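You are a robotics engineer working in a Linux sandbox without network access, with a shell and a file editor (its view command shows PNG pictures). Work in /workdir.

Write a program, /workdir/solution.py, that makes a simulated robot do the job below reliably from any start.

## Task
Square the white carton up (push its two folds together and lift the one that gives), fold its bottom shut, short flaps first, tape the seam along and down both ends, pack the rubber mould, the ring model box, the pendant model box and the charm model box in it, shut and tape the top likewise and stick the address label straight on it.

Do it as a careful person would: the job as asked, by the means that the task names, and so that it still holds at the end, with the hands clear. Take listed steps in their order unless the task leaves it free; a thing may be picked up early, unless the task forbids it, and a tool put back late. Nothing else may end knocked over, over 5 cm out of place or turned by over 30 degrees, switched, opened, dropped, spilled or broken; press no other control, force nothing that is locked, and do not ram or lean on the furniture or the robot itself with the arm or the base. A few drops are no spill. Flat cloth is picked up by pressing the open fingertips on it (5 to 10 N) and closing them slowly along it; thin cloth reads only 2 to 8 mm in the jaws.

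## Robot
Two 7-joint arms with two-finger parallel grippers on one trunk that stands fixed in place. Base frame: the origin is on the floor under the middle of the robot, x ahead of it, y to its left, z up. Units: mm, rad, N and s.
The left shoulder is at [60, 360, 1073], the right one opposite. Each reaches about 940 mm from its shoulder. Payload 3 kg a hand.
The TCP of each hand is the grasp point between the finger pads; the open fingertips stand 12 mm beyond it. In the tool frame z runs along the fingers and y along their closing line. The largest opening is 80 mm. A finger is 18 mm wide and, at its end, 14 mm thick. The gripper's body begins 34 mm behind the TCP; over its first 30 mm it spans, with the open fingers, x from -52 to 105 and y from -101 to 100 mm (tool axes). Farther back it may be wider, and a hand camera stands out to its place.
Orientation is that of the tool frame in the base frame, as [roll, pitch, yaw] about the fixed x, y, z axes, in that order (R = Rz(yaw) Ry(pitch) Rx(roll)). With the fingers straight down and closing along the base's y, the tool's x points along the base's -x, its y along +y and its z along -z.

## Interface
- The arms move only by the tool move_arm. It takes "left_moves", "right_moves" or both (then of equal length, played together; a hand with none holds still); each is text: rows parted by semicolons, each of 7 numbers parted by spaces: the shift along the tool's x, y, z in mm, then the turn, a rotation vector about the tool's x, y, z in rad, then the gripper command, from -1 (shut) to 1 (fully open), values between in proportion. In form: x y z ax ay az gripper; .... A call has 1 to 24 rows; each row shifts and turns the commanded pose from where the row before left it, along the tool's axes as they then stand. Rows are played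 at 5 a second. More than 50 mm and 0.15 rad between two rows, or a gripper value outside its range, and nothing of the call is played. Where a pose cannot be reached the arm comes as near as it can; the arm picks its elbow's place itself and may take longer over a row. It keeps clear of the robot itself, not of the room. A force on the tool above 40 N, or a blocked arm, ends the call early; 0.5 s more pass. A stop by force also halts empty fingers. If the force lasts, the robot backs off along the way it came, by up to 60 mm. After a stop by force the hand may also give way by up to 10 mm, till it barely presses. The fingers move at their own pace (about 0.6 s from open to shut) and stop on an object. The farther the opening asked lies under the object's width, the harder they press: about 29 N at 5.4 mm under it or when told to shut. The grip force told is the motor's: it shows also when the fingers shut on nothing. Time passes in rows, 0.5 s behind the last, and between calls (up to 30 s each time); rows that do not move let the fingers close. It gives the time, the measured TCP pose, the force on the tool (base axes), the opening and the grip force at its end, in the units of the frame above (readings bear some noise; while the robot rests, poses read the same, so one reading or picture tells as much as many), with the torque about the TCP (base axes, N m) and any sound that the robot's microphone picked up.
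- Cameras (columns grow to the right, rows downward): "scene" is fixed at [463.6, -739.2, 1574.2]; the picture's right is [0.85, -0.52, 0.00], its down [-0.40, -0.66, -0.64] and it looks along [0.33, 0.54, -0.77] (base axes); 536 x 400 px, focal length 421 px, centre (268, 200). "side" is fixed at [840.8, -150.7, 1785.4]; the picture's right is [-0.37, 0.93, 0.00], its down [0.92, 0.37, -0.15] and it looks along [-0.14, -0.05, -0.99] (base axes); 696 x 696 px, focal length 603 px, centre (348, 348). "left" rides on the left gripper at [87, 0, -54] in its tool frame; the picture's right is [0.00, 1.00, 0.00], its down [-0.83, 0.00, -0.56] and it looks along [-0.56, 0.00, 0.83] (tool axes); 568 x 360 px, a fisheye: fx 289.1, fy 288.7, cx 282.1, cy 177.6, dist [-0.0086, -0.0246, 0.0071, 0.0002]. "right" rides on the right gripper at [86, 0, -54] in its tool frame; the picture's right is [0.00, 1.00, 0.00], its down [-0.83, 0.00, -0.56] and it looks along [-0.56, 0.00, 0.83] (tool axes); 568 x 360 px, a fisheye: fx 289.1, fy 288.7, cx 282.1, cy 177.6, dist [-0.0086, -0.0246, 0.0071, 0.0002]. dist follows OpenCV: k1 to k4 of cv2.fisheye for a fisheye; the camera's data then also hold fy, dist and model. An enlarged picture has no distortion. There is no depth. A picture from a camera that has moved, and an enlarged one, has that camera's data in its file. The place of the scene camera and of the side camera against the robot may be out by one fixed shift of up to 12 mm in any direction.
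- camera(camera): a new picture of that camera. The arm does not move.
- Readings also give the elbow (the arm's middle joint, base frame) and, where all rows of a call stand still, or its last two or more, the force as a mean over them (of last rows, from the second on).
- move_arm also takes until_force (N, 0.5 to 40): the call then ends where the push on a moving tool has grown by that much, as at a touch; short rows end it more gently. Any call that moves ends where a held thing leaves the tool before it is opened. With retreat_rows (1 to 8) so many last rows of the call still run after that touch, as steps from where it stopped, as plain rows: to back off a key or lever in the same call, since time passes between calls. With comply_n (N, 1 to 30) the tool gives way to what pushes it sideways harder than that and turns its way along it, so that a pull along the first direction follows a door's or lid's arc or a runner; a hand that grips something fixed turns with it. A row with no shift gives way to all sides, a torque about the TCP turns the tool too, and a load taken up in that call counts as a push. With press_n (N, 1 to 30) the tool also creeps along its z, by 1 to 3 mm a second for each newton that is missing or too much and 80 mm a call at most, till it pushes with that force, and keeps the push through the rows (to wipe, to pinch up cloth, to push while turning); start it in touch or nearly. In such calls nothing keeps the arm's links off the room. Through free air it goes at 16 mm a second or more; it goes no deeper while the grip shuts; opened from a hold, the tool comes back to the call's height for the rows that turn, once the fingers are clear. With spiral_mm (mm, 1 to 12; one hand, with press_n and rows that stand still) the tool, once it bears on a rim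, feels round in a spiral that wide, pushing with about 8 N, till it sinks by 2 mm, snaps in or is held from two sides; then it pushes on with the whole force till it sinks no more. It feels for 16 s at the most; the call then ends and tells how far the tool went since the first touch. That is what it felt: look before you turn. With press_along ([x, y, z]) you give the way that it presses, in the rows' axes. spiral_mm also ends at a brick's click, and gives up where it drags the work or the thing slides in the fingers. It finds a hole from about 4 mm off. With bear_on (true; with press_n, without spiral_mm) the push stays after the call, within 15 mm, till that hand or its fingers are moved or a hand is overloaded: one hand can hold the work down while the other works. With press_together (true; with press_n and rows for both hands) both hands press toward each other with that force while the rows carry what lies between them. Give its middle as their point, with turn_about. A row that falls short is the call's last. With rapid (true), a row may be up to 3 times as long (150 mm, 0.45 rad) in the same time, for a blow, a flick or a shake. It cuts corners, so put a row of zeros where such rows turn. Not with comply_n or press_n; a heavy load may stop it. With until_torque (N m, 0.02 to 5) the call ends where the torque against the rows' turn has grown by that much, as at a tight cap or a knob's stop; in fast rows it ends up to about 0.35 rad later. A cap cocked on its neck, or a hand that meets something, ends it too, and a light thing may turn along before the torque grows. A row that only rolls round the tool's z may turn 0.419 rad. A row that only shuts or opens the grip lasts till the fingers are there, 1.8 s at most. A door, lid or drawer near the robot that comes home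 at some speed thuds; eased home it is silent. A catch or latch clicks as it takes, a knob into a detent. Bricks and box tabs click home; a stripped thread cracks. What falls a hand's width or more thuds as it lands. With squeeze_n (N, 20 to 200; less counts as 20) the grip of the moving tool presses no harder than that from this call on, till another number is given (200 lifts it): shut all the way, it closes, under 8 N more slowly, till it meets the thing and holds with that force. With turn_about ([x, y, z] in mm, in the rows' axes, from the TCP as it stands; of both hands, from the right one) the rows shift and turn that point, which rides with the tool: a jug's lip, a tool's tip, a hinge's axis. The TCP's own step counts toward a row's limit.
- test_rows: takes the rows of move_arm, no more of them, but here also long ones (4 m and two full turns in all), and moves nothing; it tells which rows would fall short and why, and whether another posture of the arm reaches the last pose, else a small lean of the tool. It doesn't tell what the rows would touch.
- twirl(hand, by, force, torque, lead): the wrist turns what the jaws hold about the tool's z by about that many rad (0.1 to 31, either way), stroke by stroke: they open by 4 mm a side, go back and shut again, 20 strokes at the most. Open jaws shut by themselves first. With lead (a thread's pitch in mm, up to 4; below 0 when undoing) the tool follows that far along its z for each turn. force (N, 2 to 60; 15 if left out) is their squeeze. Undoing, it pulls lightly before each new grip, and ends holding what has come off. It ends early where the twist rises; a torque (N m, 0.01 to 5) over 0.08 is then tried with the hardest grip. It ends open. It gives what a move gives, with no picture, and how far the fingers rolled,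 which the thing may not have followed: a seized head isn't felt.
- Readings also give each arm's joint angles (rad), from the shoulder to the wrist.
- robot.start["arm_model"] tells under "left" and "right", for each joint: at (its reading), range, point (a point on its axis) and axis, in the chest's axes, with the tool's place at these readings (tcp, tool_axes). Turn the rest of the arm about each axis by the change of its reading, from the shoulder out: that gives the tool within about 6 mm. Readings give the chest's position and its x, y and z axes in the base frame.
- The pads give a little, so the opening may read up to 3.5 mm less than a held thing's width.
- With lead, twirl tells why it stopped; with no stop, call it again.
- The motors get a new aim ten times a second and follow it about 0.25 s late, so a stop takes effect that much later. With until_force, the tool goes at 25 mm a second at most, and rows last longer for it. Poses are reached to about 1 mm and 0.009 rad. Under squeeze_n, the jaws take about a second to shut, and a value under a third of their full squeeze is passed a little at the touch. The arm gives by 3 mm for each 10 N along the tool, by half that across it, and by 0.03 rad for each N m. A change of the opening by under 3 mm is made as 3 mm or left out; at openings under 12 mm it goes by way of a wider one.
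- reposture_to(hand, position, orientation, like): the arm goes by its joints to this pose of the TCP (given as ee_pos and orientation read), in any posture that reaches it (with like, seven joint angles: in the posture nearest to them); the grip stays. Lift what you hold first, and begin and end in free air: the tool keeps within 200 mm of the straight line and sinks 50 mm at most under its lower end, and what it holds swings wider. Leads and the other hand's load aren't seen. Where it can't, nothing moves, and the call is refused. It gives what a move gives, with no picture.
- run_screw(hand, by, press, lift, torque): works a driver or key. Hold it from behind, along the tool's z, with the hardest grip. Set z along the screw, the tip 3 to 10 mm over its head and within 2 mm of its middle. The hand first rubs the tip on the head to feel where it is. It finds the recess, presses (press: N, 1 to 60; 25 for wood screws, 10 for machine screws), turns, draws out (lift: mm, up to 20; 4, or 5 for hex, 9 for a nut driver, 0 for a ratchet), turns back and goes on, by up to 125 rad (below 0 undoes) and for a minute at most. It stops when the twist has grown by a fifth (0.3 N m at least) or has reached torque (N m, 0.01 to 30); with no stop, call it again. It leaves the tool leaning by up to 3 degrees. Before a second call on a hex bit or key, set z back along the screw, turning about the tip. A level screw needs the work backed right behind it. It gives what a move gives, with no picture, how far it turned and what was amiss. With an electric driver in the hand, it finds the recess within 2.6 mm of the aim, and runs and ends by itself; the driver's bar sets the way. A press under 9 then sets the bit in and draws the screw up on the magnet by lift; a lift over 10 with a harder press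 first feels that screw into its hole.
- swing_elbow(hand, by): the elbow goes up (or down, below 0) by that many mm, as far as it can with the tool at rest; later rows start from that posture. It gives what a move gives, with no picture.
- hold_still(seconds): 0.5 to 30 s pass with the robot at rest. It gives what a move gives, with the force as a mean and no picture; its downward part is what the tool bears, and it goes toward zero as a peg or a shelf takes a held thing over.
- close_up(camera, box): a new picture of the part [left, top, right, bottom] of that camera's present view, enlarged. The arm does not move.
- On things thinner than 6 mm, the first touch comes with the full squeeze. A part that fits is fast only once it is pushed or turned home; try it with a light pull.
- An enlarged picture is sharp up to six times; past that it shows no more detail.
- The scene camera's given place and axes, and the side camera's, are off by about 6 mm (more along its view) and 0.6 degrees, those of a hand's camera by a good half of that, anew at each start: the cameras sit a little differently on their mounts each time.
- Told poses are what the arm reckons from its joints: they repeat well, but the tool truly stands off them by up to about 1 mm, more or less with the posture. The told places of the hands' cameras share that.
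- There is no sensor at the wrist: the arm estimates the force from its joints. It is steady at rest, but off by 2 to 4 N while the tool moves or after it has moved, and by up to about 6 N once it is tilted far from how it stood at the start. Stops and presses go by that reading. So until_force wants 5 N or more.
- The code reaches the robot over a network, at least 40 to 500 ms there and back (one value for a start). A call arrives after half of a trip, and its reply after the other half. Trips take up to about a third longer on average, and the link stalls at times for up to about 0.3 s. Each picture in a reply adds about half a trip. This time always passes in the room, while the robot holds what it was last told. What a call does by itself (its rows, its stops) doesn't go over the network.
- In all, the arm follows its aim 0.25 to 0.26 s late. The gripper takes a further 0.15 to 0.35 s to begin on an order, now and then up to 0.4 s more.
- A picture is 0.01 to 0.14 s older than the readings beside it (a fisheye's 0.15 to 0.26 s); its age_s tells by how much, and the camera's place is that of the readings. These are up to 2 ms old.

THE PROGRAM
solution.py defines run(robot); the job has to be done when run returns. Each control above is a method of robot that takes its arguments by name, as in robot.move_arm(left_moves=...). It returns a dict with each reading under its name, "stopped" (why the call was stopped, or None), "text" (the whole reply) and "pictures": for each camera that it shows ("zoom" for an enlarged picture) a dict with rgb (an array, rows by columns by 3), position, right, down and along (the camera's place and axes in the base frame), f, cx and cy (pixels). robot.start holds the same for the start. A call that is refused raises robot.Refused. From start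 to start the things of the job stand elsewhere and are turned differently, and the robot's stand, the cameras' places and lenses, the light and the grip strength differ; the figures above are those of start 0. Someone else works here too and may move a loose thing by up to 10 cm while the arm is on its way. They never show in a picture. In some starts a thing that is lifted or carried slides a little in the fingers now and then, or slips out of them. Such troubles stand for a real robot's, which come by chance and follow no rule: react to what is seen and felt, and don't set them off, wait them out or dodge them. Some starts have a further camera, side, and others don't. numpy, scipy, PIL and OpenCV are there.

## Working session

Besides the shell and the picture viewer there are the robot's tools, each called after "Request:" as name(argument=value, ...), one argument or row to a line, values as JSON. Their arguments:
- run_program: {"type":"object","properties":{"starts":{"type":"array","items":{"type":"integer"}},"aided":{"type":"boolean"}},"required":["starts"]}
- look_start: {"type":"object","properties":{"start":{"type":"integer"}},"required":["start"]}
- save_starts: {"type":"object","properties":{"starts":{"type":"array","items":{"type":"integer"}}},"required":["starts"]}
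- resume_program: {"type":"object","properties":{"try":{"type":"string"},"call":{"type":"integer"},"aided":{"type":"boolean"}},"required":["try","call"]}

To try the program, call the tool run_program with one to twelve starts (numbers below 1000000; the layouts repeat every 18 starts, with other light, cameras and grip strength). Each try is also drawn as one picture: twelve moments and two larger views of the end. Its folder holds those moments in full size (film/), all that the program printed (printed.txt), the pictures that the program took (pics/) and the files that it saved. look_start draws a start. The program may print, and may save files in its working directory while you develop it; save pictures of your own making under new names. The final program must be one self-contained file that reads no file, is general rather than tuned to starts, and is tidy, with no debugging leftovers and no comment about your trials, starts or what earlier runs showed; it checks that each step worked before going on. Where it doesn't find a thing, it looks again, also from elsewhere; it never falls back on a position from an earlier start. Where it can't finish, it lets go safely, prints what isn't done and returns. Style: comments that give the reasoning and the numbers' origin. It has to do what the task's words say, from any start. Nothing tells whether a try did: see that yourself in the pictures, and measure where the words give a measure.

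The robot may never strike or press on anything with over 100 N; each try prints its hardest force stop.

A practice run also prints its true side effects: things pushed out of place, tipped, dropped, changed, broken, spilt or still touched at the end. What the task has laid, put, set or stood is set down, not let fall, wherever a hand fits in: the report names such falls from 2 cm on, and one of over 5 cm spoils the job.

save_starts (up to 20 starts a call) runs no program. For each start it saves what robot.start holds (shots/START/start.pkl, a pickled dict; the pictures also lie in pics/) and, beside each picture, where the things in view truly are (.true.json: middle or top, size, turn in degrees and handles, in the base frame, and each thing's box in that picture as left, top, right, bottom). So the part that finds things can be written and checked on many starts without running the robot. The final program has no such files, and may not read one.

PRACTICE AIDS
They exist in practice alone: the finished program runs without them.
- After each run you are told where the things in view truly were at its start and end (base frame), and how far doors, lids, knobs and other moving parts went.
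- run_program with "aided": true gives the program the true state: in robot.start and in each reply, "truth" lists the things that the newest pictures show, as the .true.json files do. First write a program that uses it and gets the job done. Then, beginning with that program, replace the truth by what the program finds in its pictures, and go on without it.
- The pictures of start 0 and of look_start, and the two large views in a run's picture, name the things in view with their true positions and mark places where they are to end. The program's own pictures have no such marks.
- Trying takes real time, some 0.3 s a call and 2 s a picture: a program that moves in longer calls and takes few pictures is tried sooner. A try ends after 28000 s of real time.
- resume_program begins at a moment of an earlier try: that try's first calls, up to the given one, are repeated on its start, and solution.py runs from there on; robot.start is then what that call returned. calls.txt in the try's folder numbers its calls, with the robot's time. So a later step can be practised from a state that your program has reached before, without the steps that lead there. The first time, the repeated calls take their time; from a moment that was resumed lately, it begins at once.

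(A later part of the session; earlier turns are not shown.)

```bash
cd /workdir && cat src/c_sight.py src/e_eyes.py
```

```text
# ---------------------------------------------------------------- sight

CELL = 1.25     # mm a cell of the plan, about a pixel of a hand camera at working distance
PLAN = np.dstack(np.mgrid[200:1200:CELL, -950:650:CELL])    # all that the hands can reach

# Colours as log(red / green) and log(blue / green), less the same of the bench top,
# which takes out each camera's exposure and colour cast.
HUES = {"bench": (0, 0), "grey": (-0.26, 0.32), "green": (-0.75, -0.11), "red": (0.6, 0.23),
        "blue": (-0.57, 0.76), "amber": (0.04, -0.5)}


def plan(z, stride=1):
    return np.insert(PLAN[::stride, ::stride], 2, z, axis=2)


def sample(image, pixels):
    return cv2.remap(image, pixels.astype(np.float32), None, cv2.INTER_LINEAR)


class Picture:
    """A hand camera's picture without distortion; seen marks what the robot doesn't hide."""

    def __init__(self, data, hand):
        self.hand = hand
        self.told = Pose(data["position"], np.column_stack([data[k] for k in ("right", "down", "along")]))
        self.pose, self.f = self.told, data["f"]
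        self.rgb, self.centre = data["rgb"], vec(data["cx"], data["cy"])
        self.seen = np.ones(self.rgb.shape[:2], np.float32)
        if data.get("model") == "fisheye":
            self.centre = vec(420, 280)
            lens = np.array([[self.f, 0, data["cx"]], [0, data["fy"], data["cy"]], Z])
            plain = np.array([[self.f, 0, 420], [0, self.f, 280], Z])
            pixels = np.dstack(cv2.fisheye.initUndistortRectifyMap(
                lens, vec(*data["dist"]), np.eye(3), plain, (840, 560), cv2.CV_32FC1))
            self.rgb, self.seen = sample(self.rgb, pixels), sample(self.seen, pixels)

    def project(self, points):
        local = self.pose.inverse() @ points
        return self.centre + self.f * local[..., :2] / np.maximum(local[..., 2:], 5)

    def outline(self, shape):
        image = np.zeros(self.seen.shape, np.float32)
        for corners in self.project(shape):
            cv2.fillConvexPoly(image, cv2.convexHull(np.int32(corners * 16)), 1, shift=4)
        return image

    def hide(self, shape):
        self.seen = self.seen * (1 - self.outline(shape))

    def without(self, shape):
        """A copy that leaves out what lies in line with a shape."""
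        rest = copy(self)
        rest.hide(shape)
        return rest

    def sort_colours(self, bench):
        """Shares each pixel out among the colours; grey is white where it outshines the bench."""
        light = np.log((cv2.GaussianBlur(np.float32(self.rgb), (0, 0), 0.6) + 2) / np.float32(bench + 2))
        hue = light[..., ::2] - light[..., 1:2]
        self.shade = cv2.GaussianBlur(np.dstack([light[..., 1], 1.5 * hue]), (0, 0), 0.7)
        shares = softmax([-30 * ((hue - np.float32(h)) ** 2).sum(-1) for h in HUES.values()], axis=0)
        self.colours = dict(zip(HUES, shares))
        # A blurred border passes through other hues on its way to the bench's.
        for name in ("green", "red", "blue", "amber"):
            self.colours[name] = np.minimum(cv2.dilate(self.colours[name], np.ones((5, 5))), 1 - shares[0])
        self.colours["white"] = self.colours["grey"] * expit(15 * light[..., 1])
        self.colours["dark"] = self.colours["grey"] - self.colours["white"]

    def edges(self, shape, colour, reach):
        """How much the picture shows of an edge at each mm across the visible edges of a shape.

        With a colour, only the outline counts, and only where that colour ends. Gives which
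        points of the rim were used, their normals (in mm a pixel) and the strengths.
        """
        points, ways, owners = rim(shape)
        pixels = self.project(points)[:, None]
        normal = unit(self.project(points + ways)[:, None] - pixels)[..., ::-1] * (1, -1)
        used = sample(cv2.erode(self.seen, np.ones((9, 9))), pixels)[:, 0] > 0.99
        if colour:
            inside = self.outline(shape)
            sense = sample(inside, pixels - 2.5 * normal) - sample(inside, pixels + 2.5 * normal)
            used &= np.abs(sense[:, 0]) > 0.9
            normal = normal * np.sign(sense)[..., None]
        used &= ~screened(points, owners, self.pose.p, shape)
        pixels, normal = pixels[used], normal[used]
        scale = norm(points[used] - self.pose.p)[:, None, None] / self.f
        line = pixels + np.arange(-reach, reach + 1)[:, None] * normal / scale
        strength = np.zeros(line.shape[:2])
        if used.any():
            image = self.colours[colour] if colour else self.shade
            drop = sample(image, line - 1.3 * normal) - sample(image, line + 1.3 * normal)
            strength = np.maximum(drop, 0) if colour else 1 - np.exp(-(norm(drop) / 0.12) ** 2)
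            strength *= sample(cv2.erode(self.seen, np.ones((7, 7))), line)
        return used, (normal * scale)[:, 0], strength


def rim(shape):
    """Points every 5 mm along a shape's edges, the directions of the edges there, and their boxes."""
    start, end = shape[:, EDGES].reshape(-1, 2, 3).transpose(1, 0, 2)
    count = norm(end - start).round() // 5
    edge, step = np.nonzero(np.arange(count.max()) < count[:, None])
    way = (end - start)[edge]
    return start[edge] + way * ((step + 0.5) / count[edge])[:, None], unit(way), edge // len(EDGES)


def screened(points, owners, eye, shape):
    """Which points of a shape's rim lie behind one of its boxes, or where another joins on."""
    hidden = np.zeros(len(points), bool)
    for k, corners in enumerate(shape):
        sides = corners[[4, 2, 1]] - corners[0]
        start, way = np.array([points - corners[0], unit(eye - points)]) @ np.linalg.inv(sides)
        grown = np.where(owners == k, -0.05, 0.3)[:, None] / norm(sides)
        cuts = np.sort(np.array([-grown - start, 1 + grown - start]) / (way + 1e-9), axis=0)
        hidden |= cuts[1].min(1) > np.maximum(cuts[0].max(1), 0)
    return hidden


def climb(changes, slopes, offsets, strength, blurs):
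    """Moves several sets of changes uphill in edge strength; gives the one that ends highest.

    A change shifts each point across its edge by offsets + change @ slopes. The points are
    drawn to the edges near them, as far as the blur reaches; those with none near don't count.
    """
    steps = np.arange(strength.shape[1])
    for blur in blurs:
        soft = gaussian_filter1d(np.dstack([strength, strength * steps]), blur, axis=1, mode="constant")
        floor = 0.2 / (1 + blur)
        for _ in range(6):
            across = offsets + changes @ slopes
            mass, moment = sample(soft, np.dstack([across, np.indices(across.shape)[1]])).transpose(2, 0, 1)
            square = (slopes * (mass / (mass + floor))[:, None]) @ slopes.T + blur ** 2 * np.eye(len(slopes))
            pull = ((moment - mass * offsets) / (mass + floor)) @ slopes.T
            changes = np.linalg.solve(square, pull[..., None])[..., 0]
    return changes[np.argmax(np.log(mass + floor).sum(1) - norm(changes) ** 2 / 2)]


def fit(model, guess, spread, pictures, colour=None):
    """Varies the numbers of model(numbers), a shape, till its edges lie on those in the pictures.

    spread tells how far each number may be off; the first is a length. Gives the numbers and
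    the share of the edges that fit.
    """
    rng, change = np.random.default_rng(0), np.zeros(len(guess))
    for width, tries in ((1, 60), (0.6, 30), (0.2, 6), (0, 1)):
        numbers, reach = guess + change * spread, int(4 * width * spread[0]) + 6
        shape = model(numbers)
        points, ways, _ = rim(shape)
        varied = np.array([rim(model(numbers + 0.01 * step))[0] for step in np.diag(spread)])
        used, normals, strength = zip(*[picture.edges(shape, colour, reach) for picture in pictures])
        slopes = np.hstack([((picture.project(varied[:, u]) - picture.project(points[u])) * n).sum(-1) / 0.01
                            for picture, u, n in zip(pictures, used, normals)])
        strength = np.vstack(strength)
        if len(strength) < 8:
            return guess, 0
        few = slice(None, None, len(strength) * tries // 20000 + 1)
        change = climb(change + width * rng.normal(size=(tries, len(guess))), slopes[:, few],
                       (reach - change @ slopes)[few], strength[few], np.geomspace(1 + width * spread[0] / 2, 1, 4))
    # A shape that is off lengthwise still fits along its sides, so its ends count separately.
    sides = np.abs(np.vstack([ways[u] for u in used]) @ unit(shape[0, 4] - shape[0, 0])) > 0.7
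    fits = strength[:, reach - 2:reach + 3].max(1) > 0.35
    return guess + change * spread, min(fits[part].sum() / (part.sum() + 3) for part in (sides, ~sides))


def best_fit(fits, least):
    """The first of some fits that is plainly right, else the best if it reaches that share."""
    best = None
    plain = least + 0.2
    for found, share in fits:
        if share > least:
            best, least = found, share
        if share > plain:
            break
    return best


def locate(shape, guess, pictures, colour, reach=8, rise=0):
    """Fits the pose of a shape that stands upright, its height within rise."""
    swing = min(np.degrees(reach / norm(shape[..., :2]).max()), 20)
    numbers, share = fit(lambda v: spot(*v) @ shape, vec(*guess.p, guess.yaw),
                         vec(reach, reach, rise, swing), pictures, colour)
    return spot(*numbers), share


def shown(pictures, points, *colours):
    """For a table of points, the share of the pictures seeing them that show such colours."""
    both = 0
    for picture in pictures:
        share = sum(picture.colours[name] for name in colours)
        both += sample(np.dstack([share * picture.seen, picture.seen]), picture.project(points))
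    return both[..., 0] / (both[..., 1] + 0.05)


def search(shape, pictures, colour, z, taken):
    """The poses at which a shape's top best covers a colour, with bench or floor round it.

    White amid the colour counts too, as the boxes bear labels. A thing's sides show in some
    pictures only, which squaring the shares plays down. Nothing is sought within the shape taken.
    """
    half, cells = np.ptp(shape, (0, 1))[:2] / 2, plan(z + shape[..., 2].max(), 2)
    amid = cv2.morphologyEx(shown(pictures, cells, colour), cv2.MORPH_CLOSE, np.ones((17, 17)))
    inner = amid * shown(pictures, cells, *{colour, "white"}) * (distances(cells, taken) > 0)
    outer = shown(pictures, cells, "bench", "dark")
    count = int((norm(half) + 20) / CELL / 2)
    grid = 2 * CELL * np.dstack(np.mgrid[-count:count + 1, -count:count + 1])
    scores = []
    for yaw in range(0, 180, 6):
        beyond = (np.abs(grid @ turn(Z, yaw)[:2, :2]) - half).max(-1)
        top, ring = beyond < 0, np.abs(beyond - 10) < 5
        scores.append(cv2.filter2D(inner, -1, top / top.sum()) * cv2.filter2D(outer, -1, ring / ring.sum()))
    best, yaws = np.max(scores, axis=0), 6 * np.argmax(scores, axis=0)
    for _ in range(4):
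        cell = np.unravel_index(best.argmax(), best.shape)
        yield spot(*cells[cell][:2], z, yaws[cell])
        best[norm(cells - cells[cell]) < 20] = 0


def shared_details(pictures, z):
    """Pairs of pictures that show the same detail, and their lines of sight to it.

    Details are matched in plans at a rough bench height z, where they look alike from all sides.
    """
    sift, rays, looks = cv2.SIFT_create(1500, contrastThreshold=0.015), [], []
    for picture in pictures:
        pixels = picture.project(plan(z))
        seen = cv2.erode(np.uint8(sample(picture.seen, pixels) > 0.99), np.ones((15, 15)))
        keys, look = sift.detectAndCompute(sample(picture.rgb, pixels), seen)
        places = np.array([[*(PLAN[0, 0] + CELL * vec(*key.pt[::-1])), z] for key in keys])
        rays.append(unit(picture.pose.inverse() @ places))
        looks.append(look)
    views, local = [], []
    for i, j in zip(*np.triu_indices(len(pictures), 1)):
        for best, second in cv2.BFMatcher().knnMatch(looks[i], looks[j], 2):
            if best.distance < 0.75 * second.distance:
                views.append((i, j))
                local.append((rays[i][best.queryIdx], rays[j][best.trainIdx]))
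    return np.array(views), np.array(local)


def calibrate(pictures, views, local, rise=None):
    """How the hand cameras sit on their mounts, and the places of the details they share.

    Lines of sight to a detail must meet. That says little about the height of it all;
    rise tells by how much a touch has found it higher.
    """
    def mounts(x):
        # In units of the stated mounting errors, 3 mm and 0.35 degrees.
        return {hand: Pose(3 * v[:3], Rotation.from_rotvec(0.006 * v[3:]).as_matrix())
                for hand, v in zip(HANDS, x.reshape(2, 6))}

    def meet(x):
        cameras = [picture.told @ mounts(x)[picture.hand] for picture in pictures]
        a, b = np.array([camera.p for camera in cameras])[views.T]
        u, v = np.einsum("nkij,nkj->kni", np.array([camera.R for camera in cameras])[views], local)
        normal = np.cross(u, v)
        far = (np.cross(b - a, v) * normal).sum(1) / norm(normal) ** 2
        return ((b - a) * unit(normal)).sum(1), a + far[:, None] * u

    x = np.zeros(12)
    for gate in (15, 4, 1.5):
        close = np.abs(meet(x)[0]) < gate
        views, local = views[close], local[close]
        x = least_squares(lambda x: np.append(meet(x)[0], 0.5 * x), x, loss="soft_l1", f_scale=gate / 3).x
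    if rise is not None:
        level = meet(x)[1][:, 2] + rise
        x = least_squares(lambda x: np.r_[meet(x)[0], 0.5 * x, 30 * np.median(meet(x)[1][:, 2] - level)], x).x
    return mounts(x), meet(x)[1]


# ---------------------------------------------------------------- finding things

class Thing:
    """What to look for: the colour and shape of a telling part, and the room the whole takes up."""

    def __init__(self, colour, shape, bulk=None, detail=None):
        self.colour, self.shape, self.bulk = colour, shape, shape if bulk is None else bulk
        self.detail = detail

    def locate(self, guess, pictures, rise):
        if self.detail is None:
            return locate(self.shape, guess, pictures, self.colour, rise=rise)
        return locate(np.vstack([self.shape, self.detail]), guess, pictures, None, rise=rise)


GOODS = {"rubber mould": Thing("green", brick(66, 48, 21)),
         "ring model box": Thing("red", brick(52, 52, 36)),
         "pendant model box": Thing("blue", brick(70, 48, 30)),
         "charm model box": Thing("amber", brick(60, 45, 30))}
# The flat carton lies on its left part only. The gun is known by its handle (x toward its
# roll), the feeder by the label on it (x away from the label's free end).
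THINGS = {"carton": Thing("white", boxes((-178, 30, -122, 122, 6, 7), (-80, 178, -123, 123, 11, 12),
                                          (-180, 180, -47, 47, 6, 8))),
          "gun": Thing("red", boxes((-64, 64, -10.5, 10.5, 14, 44)),
                       boxes((-66, 70, -12, 12, 0, 46), (66, 178, -30, 82, 0, 59), (150, 242, -48, 25, 0, 59)),
                       spot(121, 26.5, 55) @ disc(35.7)),
          "feeder": Thing("white", boxes((-57, 57, -38, 38, 74.5, 75)),
                          boxes((-33, 86, -61, 61, 0, 76), (-57, -33, -38, 38, 70, 76))),
          **GOODS}
LEAFLET = Pose(0 * Z, turn(Y, 30)) @ boxes((0, 3, -210, 210, 0, 300))      # an A3 sheet, leaning back
CAMERA = vec(86.5, 0, -54)      # in the tool frame; it looks 34 degrees past the fingers' direction
# Camera x, y, heading and angle from the vertical. They cover the arms' common reach, and their
# headings differ widely so that they also show how the cameras are mounted.
SURVEY = {"left": ((430, 250, 0, 25), (460, -60, 60, 30), (480, 0, -15, 18), (600, 420, -80, 45)),
          "right": ((500, -240, 10, 22), (600, -200, -75, 35), (430, -520, 0, 25), (600, -580, 80, 45))}


def viewpoint(place, yaw, angle):
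    R = lean(turn(Z, yaw) @ X, angle - 34)
    return Pose(place - R @ CAMERA, R)


def carton_shape(lower, upper, skew=90):
    """The opened carton: how far in the flaps of each end are, and the angle between its walls.

    The flaps are listed as far, left, near, right. Shut ones join, as tape hides their seam.
    """
    parts = []
    sides = 2 * [(LENGTH / 2, WIDTH / 2, SHORT_CREASE), (WIDTH / 2, LENGTH / 2, LONG_CREASE)]
    for k, (out, half, height) in enumerate(sides):
        side = spot(0, 0, 0, 90 * k)
        parts.append(side @ boxes((out, out + BOARD, -half, half, -height, height)))
        for end, angle in ((-1, lower[k]), (1, upper[k])):
            crease = side @ Pose(vec(out + BOARD / 2, 0, height), turn(Y, -angle))
            parts.append(crease @ brick(BOARD, 2 * half - 4, FLAP + (angle == 90)) * (1, 1, end))
    return np.vstack(parts) @ np.array([X, vec(cos(skew), sin(skew), 0), Z])


class Eyes:
    """The hand cameras and what they have found; keeps the rig's picture of the room up to date."""

    def __init__(self, rig):
        self.rig = rig
        self.mounts, self.bench_colour, self.places, self.heights = {}, {}, {}, {}
        self.rounds = dict.fromkeys(HANDS, 0)
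        self.top = self.front = self.right = self.left = None
        self.lower = self.upper = self.skew = None      # of the carton, once it is opened

    def shoot(self, hand):
        rig = self.rig
        picture = Picture(rig.robot.camera(camera=hand)["pictures"][hand], hand)
        jaw = rig.opening(hand) / 2
        finger = boxes((-11, 11, jaw - 2, jaw + 19, -34, 13), (-14, 16, jaw - 3, jaw + 35, -34, -12),
                       (-30, 33, 0, 100, -45, -31))
        picture.hide(rig.pose(hand) @ np.vstack([finger, finger * (1, -1, 1)]))
        if rig.load[hand] is not None:
            picture.hide(rig.pose(hand) @ (1.15 * rig.load[hand][None, :, :3]))
        picture.hide(np.array([ball[:3] + 0.9 * ball[3] * (2 * CORNERS - 1) @ picture.pose.R.T
                               for ball in rig.other_arm(hand)[0]
                               if (picture.pose.inverse() @ ball[:3])[2] > ball[3]]).reshape(-1, 8, 3))
        if self.mounts:
            picture.pose = picture.told @ self.mounts[hand]
            picture.sort_colours(self.bench_colour[hand])
        return picture

    def look(self, hand, target, yaw, distance=360, angle=35):
        """A picture of a point, from as near that heading as the arm comes with ease."""
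        views = []
        for aside in (0, -20, 20, -45, 45, -75, 75):
            for slant in (angle, angle - 15, angle + 10):
                ray = turn(Z, yaw + aside) @ vec(sin(slant), 0, -cos(slant))
                # The fingers hide the far side of the picture, so the camera aims beyond the point.
                views.append([viewpoint(target - distance * ray, yaw + aside, slant + 8)])
        self.rig.travel(hand, *views)
        return self.shoot(hand)

    def look_round(self, hand):
        """Pictures of that hand's half of the bench, from other places each time."""
        dx, dy, turned = ((0, 0, 0), (-30, 40, 10), (-30, -40, -10))[self.rounds[hand] % 3]
        self.rounds[hand] += 1
        self.rig.park(OTHER[hand])
        pictures = []
        for x, y, yaw, angle in SURVEY[hand]:
            self.rig.travel(hand, [viewpoint(vec(x + dx, y + dy, 1180), yaw + turned, angle)])
            pictures.append(self.shoot(hand))
        return pictures

    def survey(self):
        """Calibrates the cameras and finds the bench and all on it."""
        rig = self.rig
        lowest = min(rig.pose(hand).p[2] for hand in HANDS)
        rig.room["bench"] = boxes((200, 2000, -1500, 1500, 0, min(lowest, 980) - 40))
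        pictures = self.look_round("left") + self.look_round("right")
        details = shared_details(pictures, lowest - 270)
        self.mounts, points = calibrate(pictures, *details)
        for hand in HANDS:
            pixels = np.vstack([p.rgb[p.seen > 0.99] for p in pictures if p.hand == hand]).astype(float)
            self.bench_colour[hand] = np.median(pixels[pixels[:, 0] > 1.4 * pixels[:, 2]], axis=0)
        for picture in pictures:
            picture.pose = picture.told @ self.mounts[picture.hand]
            picture.sort_colours(self.bench_colour[picture.hand])
        # The lowest details are those on the flat carton.
        self.top = np.percentile(points[:, 2], 5) - 10
        self.furnish(pictures, points, rise=8)
        seen = np.median(list(self.heights.values())) - 1

        rig.travel("right", *[[Pose(p + 50 * Z, lean(X, 0)), Pose(p, lean(X, 0))]
                              for p in self.free_spots(vec(500, -400, 0), 50)[:30]])
        self.top = rig.touch("right", -75 * Z).p[2] - TIP - 0.5
        rig.shift("right", 120 * Z)
        self.mounts, points = calibrate(pictures, *details, rise=self.top - seen)
        for picture in pictures:
            picture.pose = picture.told @ self.mounts[picture.hand]
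        self.furnish(pictures, points)

    def furnish(self, pictures, points, rise=0):
        cells = plan(self.top, 2)
        bench = shown(pictures, cells, "bench") > 0.5
        self.front = cells[np.argmax(bench.sum(1) > 0.3 * bench.sum(1).max()), 0, 0]
        self.right, self.left = cells[0, bench.sum(0) > 0.4 * bench.sum(0).max(), 1][[0, -1]]
        # The benches on either side are not mapped; the arms keep above and off them.
        self.rig.room["bench"] = boxes((self.front, 2000, -1500, 1500, 0, self.top))
        self.rig.room["neighbours"] = boxes(*[
            (self.front + back, 2000, edge + side * aside, side * 1500, 0, self.top + height)
            for edge, side in ((self.left, 1), (self.right, -1))
            for back, aside, height in ((0, 30, 45), (300, 100, 280))])
        for name in THINGS:
            if not self.recognise(name, pictures, rise):
                raise Trouble("the %s was not found" % name)
        self.find_leaflet(pictures, points)

    def find_leaflet(self, pictures, points):
        """Its print gives many details in one leaning plane; its outline then gives its ends."""
        points = points[(points[:, 1] < self.left) & (points[:, 1] > self.right) & (points[:, 0] > self.front)]
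        points = points[distances(points, self.rig.obstacles("leaflet")) > 15]
        votes = []
        for yaw in range(-45, 46):
            local = spot(0, 0, self.top, yaw).inverse() @ points
            foot = local[:, 0] - local[:, 2] * sin(30) / cos(30)
            for x in foot[::len(foot) // 40 + 1]:
                along = local[np.abs(foot - x) < 4, 1]
                votes.append((len(along), x, np.percentile(along, [5, 95]).mean(), yaw))
        if votes:
            _, x, y, yaw = max(votes)
            guess = spot(0, 0, self.top, yaw) @ spot(x, y, 0)
            self.rig.room["leaflet"] = locate(LEAFLET, guess, pictures, "white", 40)[0] @ LEAFLET

    def recognise(self, name, pictures, rise=2):
        """Finds a thing in these pictures, where it was or else anywhere; gives its pose or None."""
        if name == "carton" and self.skew:
            return self.measure_carton(pictures)
        thing, rig = THINGS[name], self.rig

        def guesses():
            if name in self.places:
                yield spot(*self.places[name].p[:2], self.top, self.places[name].yaw)
            others = np.reshape(rig.obstacles(name, "bench", "neighbours"), (-1, 8, 3))
            rest = [picture.without(others) for picture in pictures]
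            for guess in search(thing.shape, rest, thing.colour, self.top, rig.obstacles(name)):
                yield self.facing(name, guess, pictures)
                if name in GOODS:
                    yield guess @ spot(0, 0, 0, 70)

        place = best_fit((thing.locate(guess, pictures, rise) for guess in guesses()), 0.6)
        if place:
            # The cameras' places are least sure along their view, so that is the way to the bench.
            self.heights[name] = place.p[2]
            view = np.mean([unit(place.p - picture.pose.p) for picture in pictures], axis=0)
            return self.place(name, place + view * (self.top - place.p[2]) / view[2])

    def place(self, name, pose):
        opened = name == "carton" and self.skew
        bulk = carton_shape(self.lower, self.upper, self.skew) if opened else THINGS[name].bulk
        self.places[name], self.rig.room[name] = pose, pose @ bulk
        return pose

    def measure_carton(self, pictures):
        """Fits the opened carton's pose, skew and upper flaps, from where it was or near there."""
        was = self.places["carton"]

        def pose(numbers):
            return Pose(was.p + vec(*numbers[:2], 0), turn(Z, numbers[2]) @ was.R)

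        def model(numbers):
            return pose(numbers) @ carton_shape(self.lower, numbers[4:], numbers[3])

        spread = vec(14, 14, 4, 6, *np.where(self.upper == 90, 0, 14))
        shifts = sorted(np.mgrid[-90:91:45, -90:91:45].reshape(2, -1).T, key=norm)
        numbers = best_fit((fit(model, vec(*shift, 0, self.skew, *self.upper), spread, pictures)
                            for shift in shifts), 0.65)
        if numbers is not None:
            self.skew, self.upper = numbers[3], numbers[4:]
            return self.place("carton", pose(numbers))

    def flap(self, k, pictures):
        """The angle of an upper flap. A fit only tries angles near the expected one; this tries all."""
        def support(angle):
            upper = np.where(np.arange(4) == k, angle, self.upper)
            shape = self.places["carton"] @ carton_shape(self.lower, upper, self.skew)
            return sum((picture.edges(shape, None, 2)[2].max(1) - 0.6).sum() for picture in pictures)

        # A flap in view adds about 50 at its true angle.
        best = max(range(-8, 91, 4), key=support)
        if support(best) > support(self.upper[k]) + 25:
            self.expect(k, best)
        return self.upper[k]

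    def expect(self, flaps, angles):
        """Takes it that some upper flaps now stand at such angles."""
        self.upper = self.upper.copy()
        self.upper[flaps] = angles
        self.place("carton", self.places["carton"])

    def taped(self, end, picture):
        """Whether tape runs along half the seam and 45 mm down that end (1: far, -1: near).

        Tape has over three times as much red to its blue as the card beside it; gloss lessens that.
        """
        lid = np.linspace(vec(5 * end, 0, LID), vec(100 * end, 0, LID), 12)
        wall = np.linspace(vec(OUTER[0] * end, 0, LID - 10), vec(OUTER[0] * end, 0, LID - 45), 12)
        points = np.vstack([lid, wall]) + vec(0, -45, 45)[:, None, None] * Y
        warmth = sample(picture.shade, picture.project(self.places["carton"] @ points)) @ vec(0, 1, -1) / 1.5
        return (warmth[0] - warmth[1:].mean(0) > 0.35).reshape(2, -1).mean(1).min() > 0.8

    def sees_packed(self, name):
        """Looks down into the open carton for one of the goods; a quarter of its top will do."""
        carton = self.places["carton"]
        picture = self.look("right", carton.p, carton.yaw, 380, 5)
        inside = np.insert(np.dstack(np.mgrid[-100:101:2, -72:73:2]), 2, 0, axis=2)
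        return 4 * shown([picture], carton @ inside, GOODS[name].colour).sum() > 650

    @staticmethod
    def facing(name, guess, pictures):
        """Settles which way round an oblong lies."""
        def evidence(pose):
            if name == "gun":
                return shown(pictures, pose @ boxes((100, 145, 5, 45, 50, 58)), "red", "amber").mean()
            if name == "feeder":
                return shown(pictures, pose @ boxes((65, 78, -45, 45, 74, 75)), "dark").mean()
            return pose.R[:, 0] @ vec(0.3, -1, 0)

        return max(guess, guess @ spot(0, 0, 0, 180), key=evidence)

    def find(self, name, hand, pictures):
        """Like recognise, but looks again, and then from all round, if the thing isn't seen."""
        place = self.recognise(name, pictures) if pictures else None
        if not place and name in self.places:
            place = self.recognise(name, [self.look(hand, self.places[name].p, 0, 420, 25)])
        for each in (hand, OTHER[hand]):
            place = place or self.recognise(name, self.look_round(each))
        if not place:
            raise Trouble("the %s was not found" % name)
        return place

    def free_spots(self, near, margin, swept=()):
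        """Points on the bench with so much room round them, the nearest first."""
        points = plan(self.top, 16).reshape(-1, 3)
        points = points[(points[:, 0] > self.front + margin) & (points[:, 1] > self.right + margin)
                        & (points[:, 1] < self.left - margin)]
        room = distances(points, self.rig.obstacles("bench"))
        for ball in swept:
            if ball[2] - ball[3] < self.top + 50:
                room = np.minimum(room, norm(points[:, :2] - ball[:2]) - ball[3])
        return sorted(points[room > margin], key=lambda p: norm((p - near)[:2]))
```

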